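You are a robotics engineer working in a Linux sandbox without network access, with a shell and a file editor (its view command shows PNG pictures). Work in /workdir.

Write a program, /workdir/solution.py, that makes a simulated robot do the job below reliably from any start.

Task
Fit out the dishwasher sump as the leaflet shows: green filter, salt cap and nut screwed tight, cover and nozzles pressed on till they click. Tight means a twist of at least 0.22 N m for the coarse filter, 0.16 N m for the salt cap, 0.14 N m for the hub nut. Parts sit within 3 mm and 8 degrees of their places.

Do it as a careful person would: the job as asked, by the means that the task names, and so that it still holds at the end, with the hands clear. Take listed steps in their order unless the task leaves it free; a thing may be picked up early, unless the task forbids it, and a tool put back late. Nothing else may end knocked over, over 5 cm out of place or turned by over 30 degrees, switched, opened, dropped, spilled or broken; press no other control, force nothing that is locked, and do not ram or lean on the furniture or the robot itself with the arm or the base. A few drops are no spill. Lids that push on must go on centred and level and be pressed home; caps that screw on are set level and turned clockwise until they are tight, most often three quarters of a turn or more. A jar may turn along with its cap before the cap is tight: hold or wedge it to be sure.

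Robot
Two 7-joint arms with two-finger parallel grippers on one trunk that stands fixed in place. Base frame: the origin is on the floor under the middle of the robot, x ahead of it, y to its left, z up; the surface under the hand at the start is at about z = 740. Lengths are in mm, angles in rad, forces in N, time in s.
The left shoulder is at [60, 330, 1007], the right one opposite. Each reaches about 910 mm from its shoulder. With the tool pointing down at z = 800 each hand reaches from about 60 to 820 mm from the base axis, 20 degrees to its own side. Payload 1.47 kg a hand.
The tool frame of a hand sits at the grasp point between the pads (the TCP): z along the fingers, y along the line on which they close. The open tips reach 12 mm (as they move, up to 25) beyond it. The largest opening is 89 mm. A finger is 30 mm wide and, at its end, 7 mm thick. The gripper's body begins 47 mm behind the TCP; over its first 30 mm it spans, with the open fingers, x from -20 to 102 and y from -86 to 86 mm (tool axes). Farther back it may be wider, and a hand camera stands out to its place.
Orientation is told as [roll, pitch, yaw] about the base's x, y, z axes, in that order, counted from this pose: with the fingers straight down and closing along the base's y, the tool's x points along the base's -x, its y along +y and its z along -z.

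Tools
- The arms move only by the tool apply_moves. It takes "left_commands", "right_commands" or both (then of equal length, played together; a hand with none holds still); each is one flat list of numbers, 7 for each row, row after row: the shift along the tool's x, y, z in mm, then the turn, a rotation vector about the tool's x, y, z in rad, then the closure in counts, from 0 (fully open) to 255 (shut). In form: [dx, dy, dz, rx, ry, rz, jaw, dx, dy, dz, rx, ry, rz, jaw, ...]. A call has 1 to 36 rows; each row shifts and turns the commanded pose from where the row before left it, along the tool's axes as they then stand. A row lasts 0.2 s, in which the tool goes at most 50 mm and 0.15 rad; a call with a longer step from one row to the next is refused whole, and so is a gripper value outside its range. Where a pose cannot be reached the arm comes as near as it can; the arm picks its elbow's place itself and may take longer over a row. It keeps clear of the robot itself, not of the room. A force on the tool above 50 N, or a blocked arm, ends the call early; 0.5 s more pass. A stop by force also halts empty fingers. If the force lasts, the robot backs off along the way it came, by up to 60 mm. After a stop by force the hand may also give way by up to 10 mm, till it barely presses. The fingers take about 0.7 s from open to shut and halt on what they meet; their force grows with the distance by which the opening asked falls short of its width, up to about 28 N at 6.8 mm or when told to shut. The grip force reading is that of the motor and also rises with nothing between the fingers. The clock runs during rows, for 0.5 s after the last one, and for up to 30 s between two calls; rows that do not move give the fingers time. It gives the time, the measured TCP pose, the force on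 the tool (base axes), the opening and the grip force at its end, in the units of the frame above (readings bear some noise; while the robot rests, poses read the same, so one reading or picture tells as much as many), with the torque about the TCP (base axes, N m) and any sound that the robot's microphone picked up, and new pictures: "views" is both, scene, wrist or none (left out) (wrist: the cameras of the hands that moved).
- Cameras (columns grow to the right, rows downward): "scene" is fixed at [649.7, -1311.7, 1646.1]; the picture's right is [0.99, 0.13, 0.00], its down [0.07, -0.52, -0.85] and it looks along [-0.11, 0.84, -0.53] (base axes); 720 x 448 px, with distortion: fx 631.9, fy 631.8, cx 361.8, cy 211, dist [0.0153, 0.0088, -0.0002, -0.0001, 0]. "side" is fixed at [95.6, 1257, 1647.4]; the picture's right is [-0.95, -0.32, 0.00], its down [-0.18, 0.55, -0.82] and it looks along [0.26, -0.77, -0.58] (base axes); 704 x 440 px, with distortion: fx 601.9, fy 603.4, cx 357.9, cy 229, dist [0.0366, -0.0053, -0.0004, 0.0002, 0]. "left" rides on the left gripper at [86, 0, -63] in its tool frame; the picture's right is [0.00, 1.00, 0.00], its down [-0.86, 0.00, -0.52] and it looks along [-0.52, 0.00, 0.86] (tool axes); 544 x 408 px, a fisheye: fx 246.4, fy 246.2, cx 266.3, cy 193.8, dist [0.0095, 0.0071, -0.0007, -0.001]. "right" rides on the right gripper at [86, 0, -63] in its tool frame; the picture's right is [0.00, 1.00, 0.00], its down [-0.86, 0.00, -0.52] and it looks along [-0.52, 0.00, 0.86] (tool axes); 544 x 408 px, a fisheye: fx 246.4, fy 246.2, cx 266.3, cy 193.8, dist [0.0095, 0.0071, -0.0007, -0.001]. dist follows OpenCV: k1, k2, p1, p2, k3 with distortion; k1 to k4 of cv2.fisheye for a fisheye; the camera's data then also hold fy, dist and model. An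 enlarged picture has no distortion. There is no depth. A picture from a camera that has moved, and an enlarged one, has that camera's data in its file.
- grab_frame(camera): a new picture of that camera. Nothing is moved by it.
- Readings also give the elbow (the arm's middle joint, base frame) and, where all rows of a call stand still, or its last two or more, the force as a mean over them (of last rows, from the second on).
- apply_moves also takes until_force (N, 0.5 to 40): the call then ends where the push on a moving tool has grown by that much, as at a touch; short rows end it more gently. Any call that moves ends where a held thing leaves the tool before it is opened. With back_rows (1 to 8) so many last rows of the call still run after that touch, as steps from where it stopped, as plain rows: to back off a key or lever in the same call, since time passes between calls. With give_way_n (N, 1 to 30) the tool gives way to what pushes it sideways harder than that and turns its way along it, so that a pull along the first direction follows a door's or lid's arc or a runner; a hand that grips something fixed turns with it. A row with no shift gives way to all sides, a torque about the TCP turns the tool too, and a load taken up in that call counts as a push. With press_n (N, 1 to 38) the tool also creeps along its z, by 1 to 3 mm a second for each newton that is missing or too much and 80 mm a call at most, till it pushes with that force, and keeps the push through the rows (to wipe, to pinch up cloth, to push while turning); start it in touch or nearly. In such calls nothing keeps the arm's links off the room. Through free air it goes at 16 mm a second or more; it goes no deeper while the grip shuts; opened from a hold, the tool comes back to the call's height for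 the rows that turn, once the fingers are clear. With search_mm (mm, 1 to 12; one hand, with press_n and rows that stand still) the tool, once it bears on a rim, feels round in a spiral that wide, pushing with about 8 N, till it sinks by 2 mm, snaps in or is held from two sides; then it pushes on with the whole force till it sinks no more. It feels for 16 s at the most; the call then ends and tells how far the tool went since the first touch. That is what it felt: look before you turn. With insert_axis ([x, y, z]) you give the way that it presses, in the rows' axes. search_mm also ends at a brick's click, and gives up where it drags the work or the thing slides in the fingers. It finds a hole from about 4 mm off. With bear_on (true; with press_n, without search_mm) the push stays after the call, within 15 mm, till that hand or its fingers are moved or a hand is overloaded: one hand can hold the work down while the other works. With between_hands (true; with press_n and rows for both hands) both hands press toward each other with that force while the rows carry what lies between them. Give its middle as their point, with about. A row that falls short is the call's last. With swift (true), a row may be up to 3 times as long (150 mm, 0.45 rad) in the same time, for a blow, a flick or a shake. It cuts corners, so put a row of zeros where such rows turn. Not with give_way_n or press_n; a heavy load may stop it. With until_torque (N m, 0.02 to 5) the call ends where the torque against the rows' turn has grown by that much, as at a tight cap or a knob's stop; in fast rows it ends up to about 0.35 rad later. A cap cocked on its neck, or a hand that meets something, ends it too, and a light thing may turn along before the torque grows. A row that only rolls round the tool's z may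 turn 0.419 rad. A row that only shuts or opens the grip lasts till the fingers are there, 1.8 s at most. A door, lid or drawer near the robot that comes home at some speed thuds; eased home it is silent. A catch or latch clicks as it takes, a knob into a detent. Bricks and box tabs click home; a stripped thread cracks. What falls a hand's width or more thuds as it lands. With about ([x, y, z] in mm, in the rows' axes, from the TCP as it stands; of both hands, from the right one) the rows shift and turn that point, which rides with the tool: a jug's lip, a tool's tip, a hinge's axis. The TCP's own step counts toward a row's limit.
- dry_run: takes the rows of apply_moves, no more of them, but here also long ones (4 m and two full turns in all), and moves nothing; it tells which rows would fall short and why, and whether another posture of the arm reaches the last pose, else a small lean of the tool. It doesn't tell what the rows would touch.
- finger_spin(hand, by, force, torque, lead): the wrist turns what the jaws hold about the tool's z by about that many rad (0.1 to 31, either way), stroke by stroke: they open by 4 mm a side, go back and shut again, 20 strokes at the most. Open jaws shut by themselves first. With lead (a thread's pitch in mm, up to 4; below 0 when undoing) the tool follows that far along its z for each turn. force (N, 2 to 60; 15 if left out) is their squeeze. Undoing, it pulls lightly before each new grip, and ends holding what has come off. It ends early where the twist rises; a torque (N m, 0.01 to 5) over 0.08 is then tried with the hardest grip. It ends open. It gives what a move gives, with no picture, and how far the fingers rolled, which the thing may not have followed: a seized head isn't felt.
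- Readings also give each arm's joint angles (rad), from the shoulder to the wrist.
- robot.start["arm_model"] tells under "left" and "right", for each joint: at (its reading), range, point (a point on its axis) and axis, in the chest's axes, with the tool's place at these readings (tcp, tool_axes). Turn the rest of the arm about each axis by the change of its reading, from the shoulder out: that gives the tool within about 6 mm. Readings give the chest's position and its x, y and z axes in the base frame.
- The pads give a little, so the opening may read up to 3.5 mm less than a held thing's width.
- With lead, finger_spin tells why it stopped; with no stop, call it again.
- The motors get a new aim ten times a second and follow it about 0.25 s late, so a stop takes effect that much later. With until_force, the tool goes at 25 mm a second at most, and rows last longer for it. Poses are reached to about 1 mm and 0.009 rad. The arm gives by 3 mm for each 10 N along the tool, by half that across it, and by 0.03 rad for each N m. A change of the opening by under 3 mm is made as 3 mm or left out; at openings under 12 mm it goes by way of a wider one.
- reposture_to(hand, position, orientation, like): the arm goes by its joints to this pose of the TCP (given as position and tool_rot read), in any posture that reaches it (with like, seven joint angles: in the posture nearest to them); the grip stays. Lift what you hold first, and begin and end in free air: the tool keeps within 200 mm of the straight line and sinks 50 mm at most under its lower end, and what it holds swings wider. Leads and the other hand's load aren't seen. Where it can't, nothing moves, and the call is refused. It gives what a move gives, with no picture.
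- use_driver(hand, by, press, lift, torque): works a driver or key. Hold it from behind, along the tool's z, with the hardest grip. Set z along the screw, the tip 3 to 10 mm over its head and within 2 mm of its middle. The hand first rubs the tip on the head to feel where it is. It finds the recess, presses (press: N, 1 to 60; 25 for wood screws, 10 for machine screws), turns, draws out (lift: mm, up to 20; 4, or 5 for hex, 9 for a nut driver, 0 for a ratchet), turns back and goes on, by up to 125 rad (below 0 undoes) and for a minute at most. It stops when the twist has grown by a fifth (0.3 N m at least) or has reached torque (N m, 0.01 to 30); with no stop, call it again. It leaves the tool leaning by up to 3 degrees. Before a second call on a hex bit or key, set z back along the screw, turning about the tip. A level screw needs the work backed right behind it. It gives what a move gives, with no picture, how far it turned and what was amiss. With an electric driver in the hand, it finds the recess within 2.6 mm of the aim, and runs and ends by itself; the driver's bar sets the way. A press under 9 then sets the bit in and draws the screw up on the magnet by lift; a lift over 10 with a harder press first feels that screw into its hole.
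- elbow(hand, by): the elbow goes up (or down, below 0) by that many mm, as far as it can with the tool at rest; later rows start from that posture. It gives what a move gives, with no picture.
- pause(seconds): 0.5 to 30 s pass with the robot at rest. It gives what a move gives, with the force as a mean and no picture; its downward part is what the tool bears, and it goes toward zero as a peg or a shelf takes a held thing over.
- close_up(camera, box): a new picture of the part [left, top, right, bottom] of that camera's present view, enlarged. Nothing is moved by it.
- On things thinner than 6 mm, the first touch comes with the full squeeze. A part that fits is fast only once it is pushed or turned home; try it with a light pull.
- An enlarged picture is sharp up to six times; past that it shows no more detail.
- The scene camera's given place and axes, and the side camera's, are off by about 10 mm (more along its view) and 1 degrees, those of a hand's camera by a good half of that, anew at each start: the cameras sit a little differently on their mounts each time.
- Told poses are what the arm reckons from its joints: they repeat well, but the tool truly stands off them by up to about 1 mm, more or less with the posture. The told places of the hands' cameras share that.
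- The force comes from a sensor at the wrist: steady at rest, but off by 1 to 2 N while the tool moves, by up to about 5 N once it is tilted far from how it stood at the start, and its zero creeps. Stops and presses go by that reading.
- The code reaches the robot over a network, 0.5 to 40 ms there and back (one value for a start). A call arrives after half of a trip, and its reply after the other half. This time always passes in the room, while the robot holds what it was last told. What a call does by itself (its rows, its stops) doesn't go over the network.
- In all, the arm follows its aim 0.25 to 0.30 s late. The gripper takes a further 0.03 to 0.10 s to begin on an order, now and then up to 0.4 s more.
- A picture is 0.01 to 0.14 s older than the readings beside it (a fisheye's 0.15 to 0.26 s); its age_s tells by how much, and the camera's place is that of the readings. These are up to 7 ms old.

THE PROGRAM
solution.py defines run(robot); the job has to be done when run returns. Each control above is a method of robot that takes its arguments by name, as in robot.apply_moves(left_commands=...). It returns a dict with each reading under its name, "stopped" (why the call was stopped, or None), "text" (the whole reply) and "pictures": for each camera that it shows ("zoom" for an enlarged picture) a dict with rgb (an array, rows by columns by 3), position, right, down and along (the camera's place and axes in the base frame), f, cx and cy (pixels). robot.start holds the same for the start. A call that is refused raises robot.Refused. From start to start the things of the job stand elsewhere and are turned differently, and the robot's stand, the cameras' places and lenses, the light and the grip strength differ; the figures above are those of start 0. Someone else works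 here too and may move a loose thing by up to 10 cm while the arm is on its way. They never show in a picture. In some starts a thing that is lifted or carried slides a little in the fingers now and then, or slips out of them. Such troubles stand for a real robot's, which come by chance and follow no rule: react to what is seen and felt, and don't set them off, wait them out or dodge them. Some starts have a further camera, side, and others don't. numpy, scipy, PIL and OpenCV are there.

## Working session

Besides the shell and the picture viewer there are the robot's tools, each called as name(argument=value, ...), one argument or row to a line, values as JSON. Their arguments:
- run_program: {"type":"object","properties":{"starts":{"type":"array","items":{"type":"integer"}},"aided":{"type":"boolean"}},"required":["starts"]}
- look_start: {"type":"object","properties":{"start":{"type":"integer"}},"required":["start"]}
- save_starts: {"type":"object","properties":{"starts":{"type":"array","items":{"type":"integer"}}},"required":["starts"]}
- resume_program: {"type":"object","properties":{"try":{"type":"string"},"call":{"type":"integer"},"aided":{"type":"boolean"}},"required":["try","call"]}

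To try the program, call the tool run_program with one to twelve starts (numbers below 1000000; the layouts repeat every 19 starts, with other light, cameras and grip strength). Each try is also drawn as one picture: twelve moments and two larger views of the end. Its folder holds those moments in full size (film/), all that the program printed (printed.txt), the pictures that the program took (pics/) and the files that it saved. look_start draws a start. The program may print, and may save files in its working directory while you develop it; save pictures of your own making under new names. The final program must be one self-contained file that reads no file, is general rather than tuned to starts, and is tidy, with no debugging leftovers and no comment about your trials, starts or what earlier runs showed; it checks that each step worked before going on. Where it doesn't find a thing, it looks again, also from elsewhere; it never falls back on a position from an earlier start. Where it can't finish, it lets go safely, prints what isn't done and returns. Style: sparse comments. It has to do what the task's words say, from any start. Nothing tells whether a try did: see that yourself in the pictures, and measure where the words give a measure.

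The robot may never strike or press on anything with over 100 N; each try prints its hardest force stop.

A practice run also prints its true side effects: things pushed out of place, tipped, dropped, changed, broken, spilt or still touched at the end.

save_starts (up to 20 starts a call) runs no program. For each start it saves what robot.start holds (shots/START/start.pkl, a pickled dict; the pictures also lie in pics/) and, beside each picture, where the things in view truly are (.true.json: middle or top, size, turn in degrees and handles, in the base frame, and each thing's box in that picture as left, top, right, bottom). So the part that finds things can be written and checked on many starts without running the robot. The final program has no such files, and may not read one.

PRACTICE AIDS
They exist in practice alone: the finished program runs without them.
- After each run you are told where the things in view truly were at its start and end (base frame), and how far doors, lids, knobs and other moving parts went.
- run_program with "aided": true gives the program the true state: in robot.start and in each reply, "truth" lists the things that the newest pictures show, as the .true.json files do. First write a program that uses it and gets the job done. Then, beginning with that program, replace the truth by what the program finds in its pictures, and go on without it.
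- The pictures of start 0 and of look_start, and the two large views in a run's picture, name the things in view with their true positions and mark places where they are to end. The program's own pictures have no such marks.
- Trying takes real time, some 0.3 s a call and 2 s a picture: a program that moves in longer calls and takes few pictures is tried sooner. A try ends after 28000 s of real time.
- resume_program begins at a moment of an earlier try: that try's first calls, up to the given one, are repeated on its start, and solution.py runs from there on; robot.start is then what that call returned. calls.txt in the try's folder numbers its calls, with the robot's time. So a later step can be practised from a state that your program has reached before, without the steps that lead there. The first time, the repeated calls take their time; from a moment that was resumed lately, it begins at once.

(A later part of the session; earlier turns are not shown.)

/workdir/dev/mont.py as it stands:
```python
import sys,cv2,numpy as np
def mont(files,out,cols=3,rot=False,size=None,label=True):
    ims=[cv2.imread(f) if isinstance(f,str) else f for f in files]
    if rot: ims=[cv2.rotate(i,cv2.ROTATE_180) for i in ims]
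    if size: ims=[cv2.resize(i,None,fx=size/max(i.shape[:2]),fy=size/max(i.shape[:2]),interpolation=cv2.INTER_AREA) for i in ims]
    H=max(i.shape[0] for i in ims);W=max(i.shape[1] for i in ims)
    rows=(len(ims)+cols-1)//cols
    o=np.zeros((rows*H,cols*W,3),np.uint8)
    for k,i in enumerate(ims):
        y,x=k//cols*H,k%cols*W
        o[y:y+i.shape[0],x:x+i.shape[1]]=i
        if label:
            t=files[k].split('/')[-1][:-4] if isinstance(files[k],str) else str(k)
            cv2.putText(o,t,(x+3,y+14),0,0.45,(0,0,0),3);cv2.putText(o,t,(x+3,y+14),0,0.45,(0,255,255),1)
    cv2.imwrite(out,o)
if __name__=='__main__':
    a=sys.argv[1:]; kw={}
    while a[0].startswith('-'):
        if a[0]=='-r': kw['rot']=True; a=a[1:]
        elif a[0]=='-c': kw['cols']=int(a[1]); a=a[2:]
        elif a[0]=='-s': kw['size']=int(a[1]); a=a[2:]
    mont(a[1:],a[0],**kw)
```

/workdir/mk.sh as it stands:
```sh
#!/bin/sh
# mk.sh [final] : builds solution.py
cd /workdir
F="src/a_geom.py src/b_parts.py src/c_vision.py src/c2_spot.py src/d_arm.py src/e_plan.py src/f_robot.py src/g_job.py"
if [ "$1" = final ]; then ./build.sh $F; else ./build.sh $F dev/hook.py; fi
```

```bash
cd /workdir && ls runs/061_start170/pics | grep png | sed 's/_zoom.png//' | sort -n | awk '$1>530 && $1<720' | tr '\n' ' '; cd runs/061_start170/pics; F=$(ls | grep zoom.png | sed 's/_zoom.png//' | sort -n | awk '$1>590 && $1<720 {print $1"_zoom.png"}' | head -15); /workdir/py /workdir/dev/mont.py -c 5 -s 280 /tmp/m.png $F
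```

```text
537 538 544 547 554 559 564 565 597 598 604 625 626 632 636 643 647 652 653 680 681 684 687 693 697 702 703 
```

View /tmp/m.png

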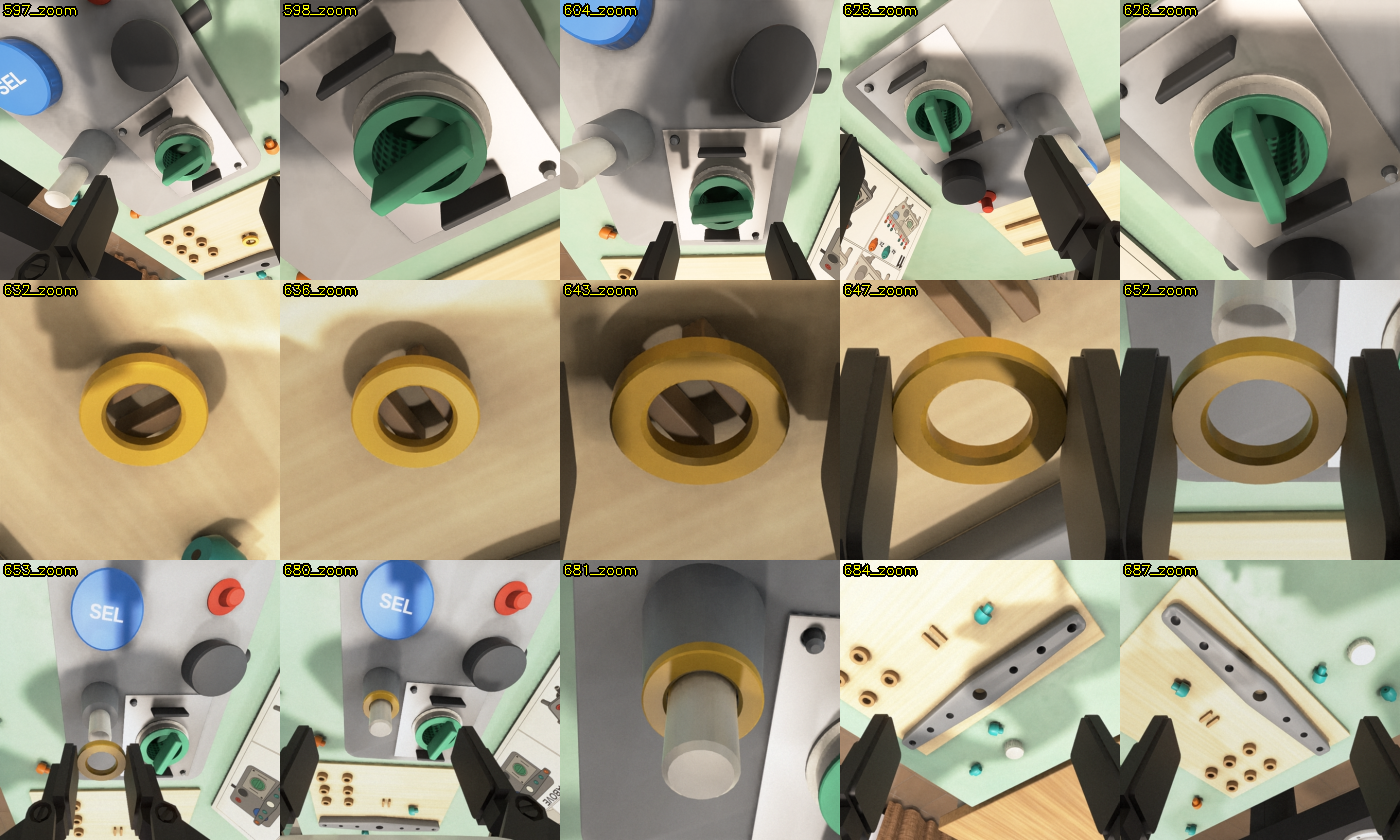

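```bash
cd /workdir && echo '{}' > dev/config.json && ./mk.sh final && cmp solution.py keep/final_061.py && echo same && wc -l solution.py
```

```text
1996 solution.py
same
1996 solution.py
```

run_program(
  starts=[176,177,178,179,180,181,182,183],
)

```text
start 176: the program ran to its end; ended at 1721 s after 1349 calls; force stops 0; side effects: none; picture: runs/063_start176/film.png
truly, at the start (base frame, mm): dishwasher sump middle [399.0, -78.0, 805.0], turned -90.0 degrees; pump impeller middle [576.0, -69.0, 750.0], turned 153.0 degrees; check valve middle [468.0, -234.0, 754.0], turned 6.0 degrees; sieve plate middle [582.0, 319.0, 759.0], turned 35.0 degrees; fine filter middle [419.0, 428.0, 770.0], turned 2.0 degrees; bearing ring middle [418.0, -443.0, 757.0], turned -89.0 degrees; spare spray arm middle [396.0, -612.0, 753.0], turned -166.0 degrees; pump cover middle [296.0, 165.0, 760.0], turned 19.0 degrees; coarse filter middle [354.0, 244.0, 778.0], turned -20.0 degrees; salt cap middle [263.0, 361.0, 757.0], turned 174.0 degrees; hub nut middle [258.0, -307.0, 753.0], turned 127.0 degrees; orange nozzle middle [244.0, -201.0, 749.0], turned 161.0 degrees; teal nozzle middle [212.0, -366.0, 749.0], turned 141.0 degrees; teal nozzle middle [418.0, -519.0, 757.0], turned 48.0 degrees; teal nozzle middle [361.0, -246.0, 749.0], turned -1.0 degrees; teal nozzle middle [267.0, -102.0, 749.0], turned 8.0 degrees
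truly, at the end (base frame, mm): dishwasher sump middle [398.0, -77.0, 805.0], turned -90.0 degrees; pump impeller middle [356.0, -113.0, 810.0], turned 165.0 degrees; check valve middle [355.0, -169.0, 804.0], turned 16.0 degrees; sieve plate middle [386.0, -22.0, 809.0], turned -90.0 degrees; fine filter middle [385.0, -22.0, 784.0], turned -62.0 degrees; bearing ring middle [458.0, -77.0, 842.0], turned -40.0 degrees; spare spray arm middle [459.0, -77.0, 853.0], turned -89.0 degrees; pump cover middle [356.0, -114.0, 813.0], turned -14.0 degrees; coarse filter middle [385.0, -22.0, 804.0], turned 89.0 degrees; salt cap middle [453.0, -159.0, 809.0], turned -55.0 degrees; hub nut middle [458.0, -77.0, 870.0], turned -34.0 degrees; orange nozzle middle [457.0, 58.0, 863.0], turned 115.0 degrees; teal nozzle middle [459.0, -131.0, 863.0], turned -151.0 degrees; teal nozzle middle [458.0, 18.0, 864.0], turned 117.0 degrees; teal nozzle middle [458.0, -22.0, 863.0], turned 151.0 degrees; teal nozzle middle [460.0, -171.0, 863.0], turned 7.0 degrees
The salt cap is tight at 0.26 N m.
The coarse filter is tight at 0.54 N m.
The hub nut is tight at 0.24 N m.

start 177: the program ran to its end; ended at 1712 s after 1354 calls; force stops 0; side effects: none; picture: runs/063_start177/film.png
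truly, at the start (base frame, mm): dishwasher sump middle [440.0, -11.0, 805.0], turned 85.0 degrees; pump impeller middle [471.0, 487.0, 756.0], turned 67.0 degrees; check valve middle [361.0, 217.0, 762.0], turned 139.0 degrees; sieve plate middle [492.0, 381.0, 764.0], turned -87.0 degrees; fine filter middle [288.0, 180.0, 774.0], turned 97.0 degrees; bearing ring middle [427.0, -297.0, 757.0], turned -89.0 degrees; spare spray arm middle [373.0, -450.0, 755.0], turned 142.0 degrees; pump cover middle [267.0, 67.0, 752.0], turned -143.0 degrees; coarse filter middle [381.0, 376.0, 778.0], turned -53.0 degrees; salt cap middle [240.0, 284.0, 757.0], turned 134.0 degrees; hub nut middle [253.0, -5.0, 748.0], turned -72.0 degrees; orange nozzle middle [383.0, -237.0, 757.0], turned -110.0 degrees; teal nozzle middle [314.0, -303.0, 757.0], turned 48.0 degrees; teal nozzle middle [263.0, -251.0, 757.0], turned 159.0 degrees; teal nozzle middle [479.0, -255.0, 757.0], turned -118.0 degrees; teal nozzle middle [520.0, -206.0, 757.0], turned 162.0 degrees
truly, at the end (base frame, mm): dishwasher sump middle [440.0, -11.0, 805.0], turned 85.0 degrees; pump impeller middle [486.0, 22.0, 810.0], turned -13.0 degrees; check valve middle [490.0, 78.0, 804.0], turned 132.0 degrees; sieve plate middle [449.0, -67.0, 809.0], turned -95.0 degrees; fine filter middle [448.0, -67.0, 784.0], turned 94.0 degrees; bearing ring middle [380.0, -6.0, 842.0], turned -52.0 degrees; spare spray arm middle [380.0, -6.0, 853.0], turned -95.0 degrees; pump cover middle [486.0, 22.0, 813.0], turned -127.0 degrees; coarse filter middle [449.0, -67.0, 804.0], turned -97.0 degrees; salt cap middle [393.0, 75.0, 809.0], turned -13.0 degrees; hub nut middle [380.0, -6.0, 870.0], turned 97.0 degrees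; orange nozzle middle [392.0, 129.0, 863.0], turned 46.0 degrees; teal nozzle middle [389.0, 89.0, 863.0], turned 112.0 degrees; teal nozzle middle [376.0, -60.0, 863.0], turned 168.0 degrees; teal nozzle middle [385.0, 49.0, 863.0], turned 159.0 degrees; teal nozzle middle [372.0, -100.0, 863.0], turned 123.0 degrees
The salt cap is tight at 0.26 N m.
The coarse filter is tight at 0.49 N m.
The hub nut is tight at 0.25 N m.

start 178: the program ran to its end; ended at 1675 s after 1312 calls; force stops 0; side effects: none; picture: runs/063_start178/film.png
truly, at the start (base frame, mm): dishwasher sump middle [606.0, 50.0, 805.0], turned 91.0 degrees; pump impeller middle [595.0, 298.0, 758.0], turned -17.0 degrees; check valve middle [664.0, 232.0, 754.0], turned 5.0 degrees; sieve plate middle [705.0, 449.0, 764.0], turned 76.0 degrees; fine filter middle [538.0, 539.0, 778.0], turned -95.0 degrees; bearing ring middle [610.0, -255.0, 757.0], turned -90.0 degrees; spare spray arm middle [671.0, -345.0, 756.0], turned -6.0 degrees; pump cover middle [440.0, 449.0, 758.0], turned -34.0 degrees; coarse filter middle [587.0, 404.0, 778.0], turned -96.0 degrees; salt cap middle [520.0, 336.0, 757.0], turned 83.0 degrees; hub nut middle [743.0, 118.0, 748.0], turned -84.0 degrees; orange nozzle middle [571.0, -439.0, 749.0], turned 123.0 degrees; teal nozzle middle [608.0, -151.0, 757.0], turned 148.0 degrees; teal nozzle middle [744.0, -109.0, 749.0], turned -14.0 degrees; teal nozzle middle [523.0, -412.0, 749.0], turned 103.0 degrees; teal nozzle middle [403.0, -272.0, 749.0], turned -180.0 degrees
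truly, at the end (base frame, mm): dishwasher sump middle [606.0, 50.0, 805.0], turned 91.0 degrees; pump impeller middle [648.0, 87.0, 810.0], turned -39.0 degrees; check valve middle [647.0, 142.0, 804.0], turned -3.0 degrees; sieve plate middle [620.0, -5.0, 809.0], turned -89.0 degrees; fine filter middle [620.0, -5.0, 784.0], turned -164.0 degrees; bearing ring middle [546.0, 49.0, 842.0], turned -59.0 degrees; spare spray arm middle [546.0, 49.0, 853.0], turned 91.0 degrees; pump cover middle [648.0, 87.0, 813.0], turned -92.0 degrees; coarse filter middle [620.0, -5.0, 804.0], turned -90.0 degrees; salt cap middle [550.0, 131.0, 809.0], turned -91.0 degrees; hub nut middle [546.0, 49.0, 870.0], turned 47.0 degrees; orange nozzle middle [549.0, -85.0, 863.0], turned -92.0 degrees; teal nozzle middle [545.0, 104.0, 863.0], turned 163.0 degrees; teal nozzle middle [547.0, -6.0, 863.0], turned 174.0 degrees; teal nozzle middle [548.0, -46.0, 863.0], turned 174.0 degrees; teal nozzle middle [544.0, 144.0, 863.0], turned 164.0 degrees
The salt cap is tight at 0.27 N m.
The coarse filter is tight at 0.49 N m.
The hub nut is tight at 0.33 N m.

start 179: the program ran to its end; ended at 1663 s after 1304 calls; force stops 0; side effects: none; picture: runs/063_start179/film.png
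truly, at the start (base frame, mm): dishwasher sump middle [470.0, 61.0, 805.0], turned -30.0 degrees; pump impeller middle [464.0, 265.0, 758.0], turned 159.0 degrees; check valve middle [278.0, 89.0, 754.0], turned -99.0 degrees; sieve plate middle [656.0, 372.0, 754.0], turned 54.0 degrees; fine filter middle [393.0, 577.0, 770.0], turned -76.0 degrees; bearing ring middle [463.0, -274.0, 757.0], turned -87.0 degrees; spare spray arm middle [442.0, -405.0, 756.0], turned -7.0 degrees; pump cover middle [281.0, 257.0, 757.0], turned -165.0 degrees; coarse filter middle [430.0, 375.0, 778.0], turned -90.0 degrees; salt cap middle [306.0, 480.0, 757.0], turned -166.0 degrees; hub nut middle [492.0, -164.0, 756.0], turned 153.0 degrees; orange nozzle middle [367.0, -142.0, 749.0], turned 178.0 degrees; teal nozzle middle [258.0, -183.0, 749.0], turned 26.0 degrees; teal nozzle middle [343.0, -227.0, 757.0], turned -162.0 degrees; teal nozzle middle [264.0, -257.0, 749.0], turned 123.0 degrees; teal nozzle middle [257.0, -39.0, 749.0], turned -32.0 degrees
truly, at the end (base frame, mm): dishwasher sump middle [469.0, 61.0, 805.0], turned -29.0 degrees; pump impeller middle [479.0, 6.0, 810.0], turned 128.0 degrees; check valve middle [529.0, -21.0, 804.0], turned -85.0 degrees; sieve plate middle [416.0, 77.0, 809.0], turned -30.0 degrees; fine filter middle [415.0, 77.0, 784.0], turned -150.0 degrees; bearing ring middle [499.0, 114.0, 842.0], turned -49.0 degrees; spare spray arm middle [499.0, 114.0, 853.0], turned -29.0 degrees; pump cover middle [480.0, 6.0, 813.0], turned 155.0 degrees; coarse filter middle [415.0, 77.0, 804.0], turned -30.0 degrees; salt cap middle [567.0, 68.0, 809.0], turned -39.0 degrees; hub nut middle [499.0, 114.0, 870.0], turned -1.0 degrees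; orange nozzle middle [381.0, 180.0, 863.0], turned -115.0 degrees; teal nozzle middle [416.0, 160.0, 863.0], turned 177.0 degrees; teal nozzle middle [546.0, 87.0, 863.0], turned 135.0 degrees; teal nozzle middle [581.0, 67.0, 863.0], turned -110.0 degrees; teal nozzle middle [451.0, 141.0, 863.0], turned -133.0 degrees
The salt cap is tight at 0.27 N m.
The coarse filter is tight at 0.46 N m.
The hub nut is tight at 0.39 N m.

start 180: the program ran to its end; ended at 1695 s after 1304 calls; force stops 0; side effects: none; picture: runs/063_start180/film.png
truly, at the start (base frame, mm): dishwasher sump middle [527.0, 148.0, 805.0], turned -91.0 degrees; pump impeller middle [631.0, 321.0, 758.0], turned -99.0 degrees; check valve middle [469.0, 315.0, 762.0], turned -139.0 degrees; sieve plate middle [677.0, 499.0, 757.0], turned -97.0 degrees; fine filter middle [475.0, 576.0, 776.0], turned 67.0 degrees; bearing ring middle [525.0, -200.0, 757.0], turned -90.0 degrees; spare spray arm middle [602.0, -411.0, 748.0], turned 169.0 degrees; pump cover middle [380.0, 366.0, 760.0], turned -145.0 degrees; coarse filter middle [443.0, 452.0, 778.0], turned -94.0 degrees; salt cap middle [353.0, 479.0, 757.0], turned 119.0 degrees; hub nut middle [431.0, -24.0, 748.0], turned 24.0 degrees; orange nozzle middle [342.0, -202.0, 749.0], turned 179.0 degrees; teal nozzle middle [367.0, 65.0, 749.0], turned 112.0 degrees; teal nozzle middle [365.0, 28.0, 749.0], turned -92.0 degrees; teal nozzle middle [488.0, -156.0, 757.0], turned -171.0 degrees; teal nozzle middle [448.0, -265.0, 757.0], turned -157.0 degrees
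truly, at the end (base frame, mm): dishwasher sump middle [528.0, 148.0, 805.0], turned -91.0 degrees; pump impeller middle [484.0, 113.0, 810.0], turned -126.0 degrees; check valve middle [483.0, 57.0, 804.0], turned -172.0 degrees; sieve plate middle [516.0, 204.0, 809.0], turned 88.0 degrees; fine filter middle [516.0, 203.0, 784.0], turned 11.0 degrees; bearing ring middle [587.0, 147.0, 842.0], turned -60.0 degrees; spare spray arm middle [587.0, 147.0, 853.0], turned -91.0 degrees; pump cover middle [484.0, 113.0, 813.0], turned -175.0 degrees; coarse filter middle [516.0, 204.0, 804.0], turned -92.0 degrees; salt cap middle [580.0, 65.0, 809.0], turned -120.0 degrees; hub nut middle [588.0, 147.0, 870.0], turned -122.0 degrees; orange nozzle middle [591.0, 282.0, 863.0], turned 141.0 degrees; teal nozzle middle [586.0, 92.0, 863.0], turned -167.0 degrees; teal nozzle middle [589.0, 202.0, 863.0], turned 151.0 degrees; teal nozzle middle [585.0, 53.0, 863.0], turned -136.0 degrees; teal nozzle middle [589.0, 242.0, 863.0], turned 157.0 degrees
The salt cap is tight at 0.28 N m.
The coarse filter is tight at 0.55 N m.
The hub nut is tight at 0.23 N m.

start 181: the program ran to its end; ended at 1551 s after 1223 calls; force stops 0; side effects: none; picture: runs/063_start181/film.png
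truly, at the start (base frame, mm): dishwasher sump middle [475.0, -26.0, 805.0], turned -5.0 degrees; pump impeller middle [685.0, 194.0, 750.0], turned 170.0 degrees; check valve middle [533.0, 177.0, 762.0], turned 11.0 degrees; sieve plate middle [441.0, 384.0, 757.0], turned -29.0 degrees; fine filter middle [302.0, 412.0, 775.0], turned 109.0 degrees; bearing ring middle [481.0, -338.0, 757.0], turned -89.0 degrees; spare spray arm middle [472.0, -428.0, 756.0], turned 1.0 degrees; pump cover middle [569.0, 301.0, 760.0], turned -149.0 degrees; coarse filter middle [419.0, 260.0, 778.0], turned -93.0 degrees; salt cap middle [268.0, 262.0, 755.0], turned 120.0 degrees; hub nut middle [299.0, -156.0, 748.0], turned -162.0 degrees; orange nozzle middle [573.0, -260.0, 757.0], turned 19.0 degrees; teal nozzle middle [291.0, -33.0, 749.0], turned 122.0 degrees; teal nozzle middle [440.0, -528.0, 749.0], turned 61.0 degrees; teal nozzle middle [546.0, -515.0, 749.0], turned -16.0 degrees; teal nozzle middle [561.0, -366.0, 757.0], turned -124.0 degrees
truly, at the end (base frame, mm): dishwasher sump middle [475.0, -26.0, 805.0], turned -5.0 degrees; pump impeller middle [507.0, -72.0, 810.0], turned 138.0 degrees; check valve middle [562.0, -77.0, 804.0], turned -13.0 degrees; sieve plate middle [420.0, -34.0, 809.0], turned -6.0 degrees; fine filter middle [419.0, -34.0, 784.0], turned 24.0 degrees; bearing ring middle [481.0, 34.0, 842.0], turned -51.0 degrees; spare spray arm middle [481.0, 34.0, 853.0], turned -5.0 degrees; pump cover middle [507.0, -72.0, 813.0], turned 170.0 degrees; coarse filter middle [419.0, -34.0, 804.0], turned -8.0 degrees; salt cap middle [562.0, 20.0, 809.0], turned -99.0 degrees; hub nut middle [481.0, 34.0, 870.0], turned 48.0 degrees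; orange nozzle middle [347.0, 46.0, 863.0], turned 144.0 degrees; teal nozzle middle [535.0, 29.0, 863.0], turned 58.0 degrees; teal nozzle middle [575.0, 25.0, 863.0], turned -102.0 degrees; teal nozzle middle [386.0, 43.0, 863.0], turned 17.0 degrees; teal nozzle middle [426.0, 39.0, 863.0], turned -109.0 degrees
The salt cap is tight at 0.25 N m.
The coarse filter is tight at 0.51 N m.
The hub nut is tight at 0.39 N m.

start 182: the program ran to its end; ended at 1689 s after 1348 calls; force stops 0; side effects: none; picture: runs/063_start182/film.png
truly, at the start (base frame, mm): dishwasher sump middle [537.0, -77.0, 805.0], turned -87.0 degrees; pump impeller middle [695.0, 170.0, 750.0], turned 98.0 degrees; check valve middle [309.0, 334.0, 751.0], turned 70.0 degrees; sieve plate middle [600.0, 260.0, 764.0], turned -90.0 degrees; fine filter middle [423.0, 424.0, 770.0], turned -125.0 degrees; bearing ring middle [531.0, -426.0, 757.0], turned -89.0 degrees; spare spray arm middle [562.0, -543.0, 756.0], turned 172.0 degrees; pump cover middle [587.0, 374.0, 758.0], turned -111.0 degrees; coarse filter middle [498.0, 245.0, 778.0], turned -99.0 degrees; salt cap middle [371.0, 189.0, 757.0], turned -167.0 degrees; hub nut middle [465.0, -260.0, 748.0], turned 93.0 degrees; orange nozzle middle [386.0, -203.0, 749.0], turned -105.0 degrees; teal nozzle middle [603.0, -415.0, 757.0], turned -12.0 degrees; teal nozzle middle [323.0, -490.0, 749.0], turned 102.0 degrees; teal nozzle middle [560.0, -260.0, 749.0], turned -37.0 degrees; teal nozzle middle [332.0, -156.0, 749.0], turned -180.0 degrees
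truly, at the end (base frame, mm): dishwasher sump middle [537.0, -76.0, 805.0], turned -87.0 degrees; pump impeller middle [495.0, -115.0, 810.0], turned 67.0 degrees; check valve middle [498.0, -170.0, 804.0], turned 145.0 degrees; sieve plate middle [521.0, -22.0, 809.0], turned -87.0 degrees; fine filter middle [521.0, -22.0, 784.0], turned -178.0 degrees; bearing ring middle [596.0, -73.0, 842.0], turned -52.0 degrees; spare spray arm middle [597.0, -73.0, 853.0], turned -87.0 degrees; pump cover middle [496.0, -114.0, 813.0], turned -179.0 degrees; coarse filter middle [521.0, -22.0, 804.0], turned -88.0 degrees; salt cap middle [595.0, -156.0, 809.0], turned -48.0 degrees; hub nut middle [597.0, -73.0, 870.0], turned -70.0 degrees; orange nozzle middle [590.0, 62.0, 863.0], turned 70.0 degrees; teal nozzle middle [592.0, 22.0, 863.0], turned 135.0 degrees; teal nozzle middle [602.0, -167.0, 863.0], turned -123.0 degrees; teal nozzle middle [599.0, -128.0, 863.0], turned 154.0 degrees; teal nozzle middle [594.0, -18.0, 863.0], turned 152.0 degrees
The salt cap is tight at 0.25 N m.
The coarse filter is tight at 0.48 N m.
The hub nut is tight at 0.31 N m.

start 183: the program ran to its end; ended at 1664 s after 1141 calls; force stops 0; side effects: none; picture: runs/063_start183/film.png
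truly, at the start (base frame, mm): dishwasher sump middle [515.0, 10.0, 805.0], turned -90.0 degrees; pump impeller middle [657.0, 137.0, 750.0], turned -23.0 degrees; check valve middle [361.0, 36.0, 754.0], turned 170.0 degrees; sieve plate middle [626.0, 301.0, 761.0], turned -88.0 degrees; fine filter middle [484.0, 235.0, 778.0], turned 120.0 degrees; bearing ring middle [513.0, -340.0, 757.0], turned -94.0 degrees; spare spray arm middle [495.0, -419.0, 756.0], turned 169.0 degrees; pump cover middle [366.0, 384.0, 760.0], turned 69.0 degrees; coarse filter middle [501.0, 339.0, 778.0], turned -99.0 degrees; salt cap middle [362.0, 493.0, 755.0], turned 46.0 degrees; hub nut middle [655.0, 79.0, 748.0], turned -49.0 degrees; orange nozzle middle [364.0, -20.0, 749.0], turned 21.0 degrees; teal nozzle middle [410.0, -300.0, 757.0], turned 133.0 degrees; teal nozzle middle [516.0, -486.0, 749.0], turned 93.0 degrees; teal nozzle middle [605.0, -361.0, 757.0], turned 14.0 degrees; teal nozzle middle [359.0, -96.0, 749.0], turned 121.0 degrees
truly, at the end (base frame, mm): dishwasher sump middle [515.0, 10.0, 805.0], turned -90.0 degrees; pump impeller middle [472.0, -26.0, 810.0], turned -52.0 degrees; check valve middle [472.0, -82.0, 804.0], turned 169.0 degrees; sieve plate middle [502.0, 65.0, 809.0], turned -90.0 degrees; fine filter middle [502.0, 65.0, 784.0], turned 99.0 degrees; bearing ring middle [575.0, 10.0, 842.0], turned -58.0 degrees; spare spray arm middle [576.0, 10.0, 853.0], turned -73.0 degrees; pump cover middle [472.0, -26.0, 813.0], turned 23.0 degrees; coarse filter middle [502.0, 65.0, 804.0], turned -91.0 degrees; salt cap middle [569.0, -72.0, 809.0], turned 149.0 degrees; hub nut middle [575.0, 10.0, 870.0], turned -67.0 degrees;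 orange nozzle middle [379.0, 161.0, 749.0], turned -89.0 degrees; teal nozzle middle [410.0, -300.0, 757.0], turned 133.0 degrees; teal nozzle middle [516.0, -486.0, 749.0], turned 93.0 degrees; teal nozzle middle [605.0, -361.0, 757.0], turned 14.0 degrees; teal nozzle middle [560.0, 62.0, 863.0], turned -165.0 degrees
The salt cap is tight at 0.25 N m.
The coarse filter is tight at 0.49 N m.
The hub nut is tight at 0.24 N m.
Setback: the fingers met something beside the teal nozzle.
Setback: the fingers met something beside the teal nozzle.
Setback: the fingers met something beside the teal nozzle.
Setback: the fingers met something beside the teal nozzle.
Setback: the fingers met something beside the teal nozzle.
Setback: the fingers met something beside the teal nozzle.
Setback: the fingers met something beside the teal nozzle.
Setback: the fingers met something beside the teal nozzle.
Gave up: the fingers met something beside the teal nozzle. Not done: teal nozzle, teal nozzle, teal nozzle, orange nozzle, orange nozzle.
```

View /workdir/runs/063_start183/film.png

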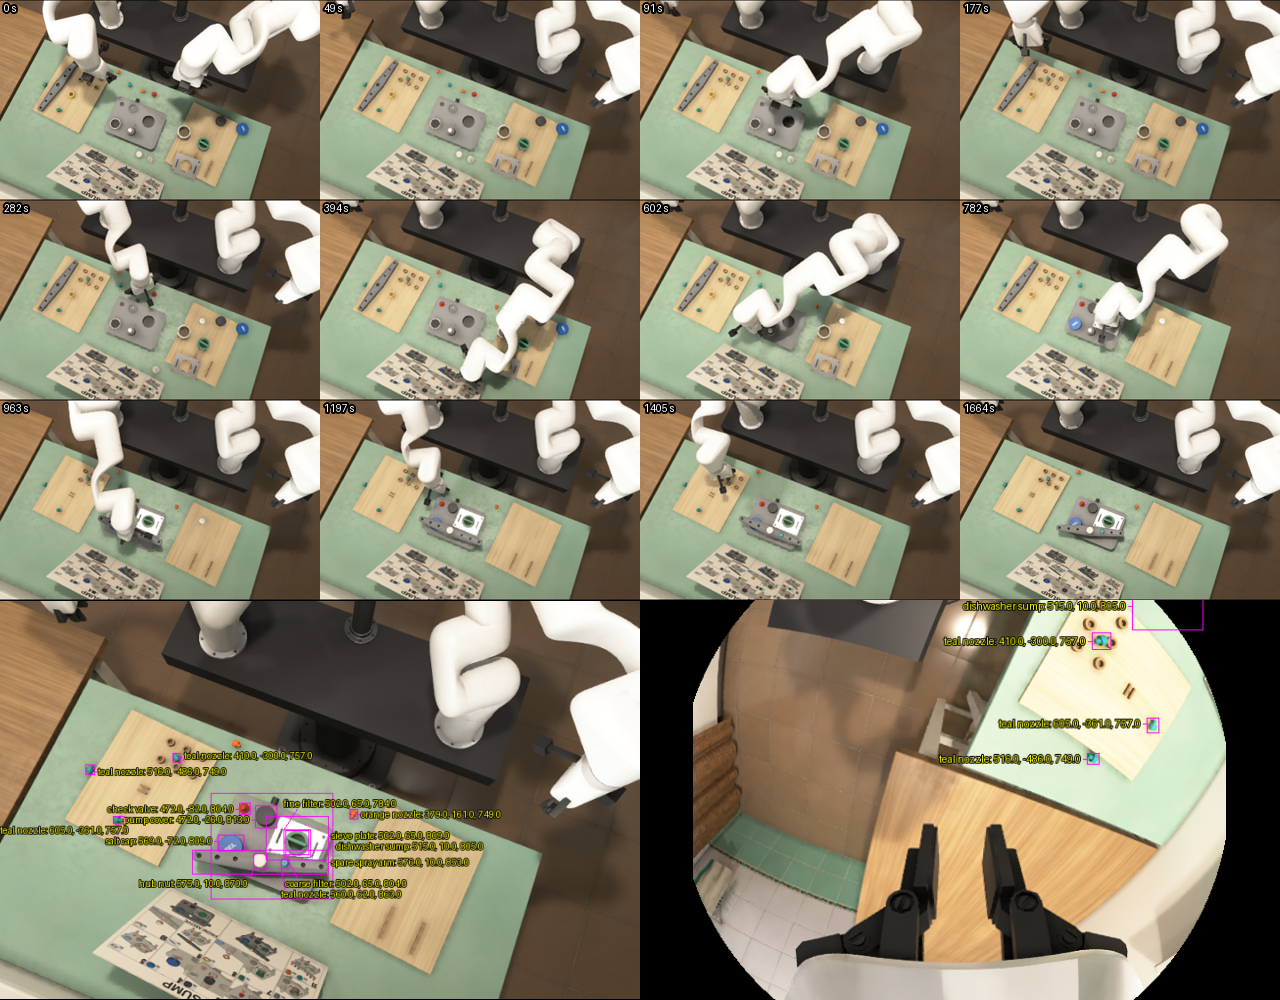

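```bash
cd /workdir && ls runs/063_start183 && cat runs/063_start183/printed.txt | head -30 && wc -l runs/063_start183/calls.txt && ls runs/063_start183/pics | tail -5 && sed -n '880,1141p' runs/063_start183/calls.txt | cut -c1-170 | head -150
```

```text
calls.txt
film
film.png
pics
printed.txt
solution.py
The salt cap is tight at 0.25 N m.
The coarse filter is tight at 0.49 N m.
The hub nut is tight at 0.24 N m.
Setback: the fingers met something beside the teal nozzle.
Setback: the fingers met something beside the teal nozzle.
Setback: the fingers met something beside the teal nozzle.
Setback: the fingers met something beside the teal nozzle.
Setback: the fingers met something beside the teal nozzle.
Setback: the fingers met something beside the teal nozzle.
Setback: the fingers met something beside the teal nozzle.
Setback: the fingers met something beside the teal nozzle.
Gave up: the fingers met something beside the teal nozzle. Not done: teal nozzle, teal nozzle, teal nozzle, orange nozzle, orange nozzle.
1141 runs/063_start183/calls.txt
992_zoom.png
996_zoom.json
996_zoom.png
999_zoom.json
999_zoom.png
880 1195.1 s apply_moves
881 1197.5 s apply_moves
882 1198.6 s pause
883 1198.6 s close_up
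884 1199.8 s apply_moves
885 1201.1 s apply_moves
886 1202.3 s pause
887 1202.3 s close_up
888 1203.9 s apply_moves
889 1206.1 s reposture_to
890 1208.1 s reposture_to
891 1209.0 s apply_moves
892 1210.2 s pause
893 1210.2 s close_up
894 1210.2 s close_up
895 1211.8 s apply_moves
896 1212.9 s pause
897 1212.9 s close_up
898 1213.9 s apply_moves
899 1214.7 s apply_moves
900 1215.5 s apply_moves
901 1216.2 s apply_moves
902 1217.0 s apply_moves
903 1217.8 s apply_moves
904 1218.5 s apply_moves
905 1219.3 s apply_moves
906 1220.0 s apply_moves
907 1220.8 s apply_moves
908 1221.6 s apply_moves
909 1222.3 s apply_moves
910 1223.1 s apply_moves
911 1223.9 s apply_moves
912 1224.6 s apply_moves
913 1225.4 s apply_moves
914 1226.2 s apply_moves
915 1226.9 s apply_moves
916 1227.7 s apply_moves
917 1228.5 s apply_moves
918 1229.2 s apply_moves
919 1230.0 s apply_moves
920 1230.8 s apply_moves
921 1231.5 s apply_moves
922 1232.3 s apply_moves
923 1233.0 s apply_moves
924 1233.8 s apply_moves
925 1234.6 s apply_moves
926 1235.5 s apply_moves
927 1236.7 s apply_moves
928 1237.9 s apply_moves
929 1239.0 s apply_moves
930 1241.0 s reposture_to
931 1242.2 s reposture_to
932 1243.5 s reposture_to
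933 1244.6 s apply_moves
934 1245.7 s pause
935 1245.7 s close_up
936 1248.5 s reposture_to
937 1249.4 s apply_moves
938 1250.5 s pause
939 1250.5 s close_up
940 1253.2 s reposture_to
941 1254.4 s pause
942 1254.4 s close_up
943 1259.8 s apply_moves
944 1260.8 s apply_moves
945 1263.2 s reposture_to
946 1264.2 s apply_moves
947 1266.6 s apply_moves
948 1268.0 s apply_moves
949 1274.7 s reposture_to
950 1276.7 s reposture_to
951 1279.2 s reposture_to
952 1280.3 s pause
953 1280.3 s close_up
954 1287.0 s reposture_to
955 1288.1 s pause
956 1288.2 s close_up
957 1290.6 s apply_moves
958 1294.2 s reposture_to
959 1298.1 s reposture_to
960 1300.2 s reposture_to
961 1301.3 s pause
962 1301.3 s close_up
963 1304.0 s reposture_to
964 1305.1 s pause
965 1305.1 s close_up
966 1310.8 s apply_moves
967 1311.8 s apply_moves
968 1313.4 s reposture_to
969 1314.3 s apply_moves
970 1316.7 s apply_moves
971 1318.1 s apply_moves
972 1321.3 s reposture_to
973 1323.4 s reposture_to
974 1325.3 s reposture_to
975 1326.4 s pause
976 1326.4 s close_up
977 1331.1 s reposture_to
978 1332.2 s pause
979 1332.3 s close_up
980 1334.8 s apply_moves
981 1338.0 s reposture_to
982 1341.6 s reposture_to
983 1343.4 s reposture_to
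984 1344.5 s pause
985 1344.5 s close_up
986 1350.7 s reposture_to
987 1351.8 s pause
988 1351.8 s close_up
989 1357.4 s apply_moves
990 1358.5 s apply_moves
991 1359.6 s reposture_to
992 1360.6 s apply_moves
993 1362.9 s apply_moves
994 1364.3 s apply_moves
995 1371.0 s reposture_to
996 1373.0 s reposture_to
997 1374.6 s reposture_to
998 1375.8 s pause
999 1375.8 s close_up
1000 1381.7 s reposture_to
1001 1382.8 s pause
1002 1382.8 s close_up
1003 1385.3 s apply_moves
1004 1388.5 s reposture_to
1005 1392.1 s reposture_to
1006 1393.9 s reposture_to
1007 1395.0 s pause
1008 1395.0 s close_up
1009 1398.3 s reposture_to
1010 1399.4 s pause
1011 1399.4 s close_up
1012 1405.2 s apply_moves
1013 1406.2 s apply_moves
1014 1410.3 s reposture_to
1015 1411.3 s apply_moves
1016 1413.8 s apply_moves
1017 1415.1 s apply_moves
1018 1421.9 s reposture_to
1019 1425.3 s reposture_to
1020 1428.0 s reposture_to
1021 1429.2 s pause
1022 1429.2 s close_up
1023 1433.3 s reposture_to
1024 1434.5 s pause
1025 1434.5 s close_up
1026 1437.2 s apply_moves
1027 1439.2 s reposture_to
1028 1441.3 s reposture_to
1029 1443.1 s reposture_to
```

```bash
cd /workdir && ls runs/063_start183/pics | grep png | awk -F_ '$1>=935' | sort -n | head -40 | tr '\n' ' '; ./py dev/mont.py -c 3 -s 420 /tmp/m.png runs/063_start183/pics/{939,942,953,956,962,965}_zoom.png; grep -n "met something" src/*.py; wc -l src/*.py
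```

```text
940_zoom.png 944_zoom.png 950_zoom.png 951_zoom.png 954_zoom.png 992_zoom.png 996_zoom.png 999_zoom.png 1011_zoom.png 1014_zoom.png 1020_zoom.png 1023_zoom.png 1034_zoom.png 1038_zoom.png 1044_zoom.png 1047_zoom.png 1058_zoom.png 1061_zoom.png 1067_zoom.png 1070_zoom.png 1082_zoom.png 1085_zoom.png 1091_zoom.png 1094_zoom.png 1105_zoom.png 1109_zoom.png 1112_zoom.png 1115_zoom.png 1127_zoom.png 1130_zoom.png 1136_zoom.png 1139_zoom.png 1151_zoom.png 1155_zoom.png 1161_zoom.png 1164_zoom.png 1175_zoom.png 1178_zoom.png 1184_zoom.png 1187_zoom.png src/g_job.py:117:            raise Setback(f"the fingers met something beside the {kind.name}")
   223 src/a_geom.py
    98 src/b_parts.py
   159 src/c2_spot.py
   163 src/c_vision.py
   324 src/d_arm.py
   173 src/e_plan.py
   251 src/f_robot.py
   605 src/g_job.py
  1996 total[ WARN:0@0.009] global loadsave.cpp:275 findDecoder imread_('runs/063_start183/pics/939_zoom.png'): can't open/read file: check file path/integrity
[ WARN:0@0.009] global loadsave.cpp:275 findDecoder imread_('runs/063_start183/pics/942_zoom.png'): can't open/read file: check file path/integrity
[ WARN:0@0.009] global loadsave.cpp:275 findDecoder imread_('runs/063_start183/pics/953_zoom.png'): can't open/read file: check file path/integrity
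[ WARN:0@0.009] global loadsave.cpp:275 findDecoder imread_('runs/063_start183/pics/956_zoom.png'): can't open/read file: check file path/integrity
[ WARN:0@0.009] global loadsave.cpp:275 findDecoder imread_('runs/063_start183/pics/962_zoom.png'): can't open/read file: check file path/integrity
[ WARN:0@0.009] global loadsave.cpp:275 findDecoder imread_('runs/063_start183/pics/965_zoom.png'): can't open/read file: check file path/integrity
Traceback (most recent call last):
  File "/workdir/dev/mont.py", line 22, in <module>
    mont(a[1:],a[0],**kw)
    ~~~~^^^^^^^^^^^^^^^^^
  File "/workdir/dev/mont.py", line 5, in mont
    if size: ims=[cv2.resize(i,None,fx=size/max(i.shape[:2]),fy=size/max(i.shape[:2]),interpolation=cv2.INTER_AREA) for i in ims]
                                                ^^^^^^^
AttributeError: 'NoneType' object has no attribute 'shape'
```

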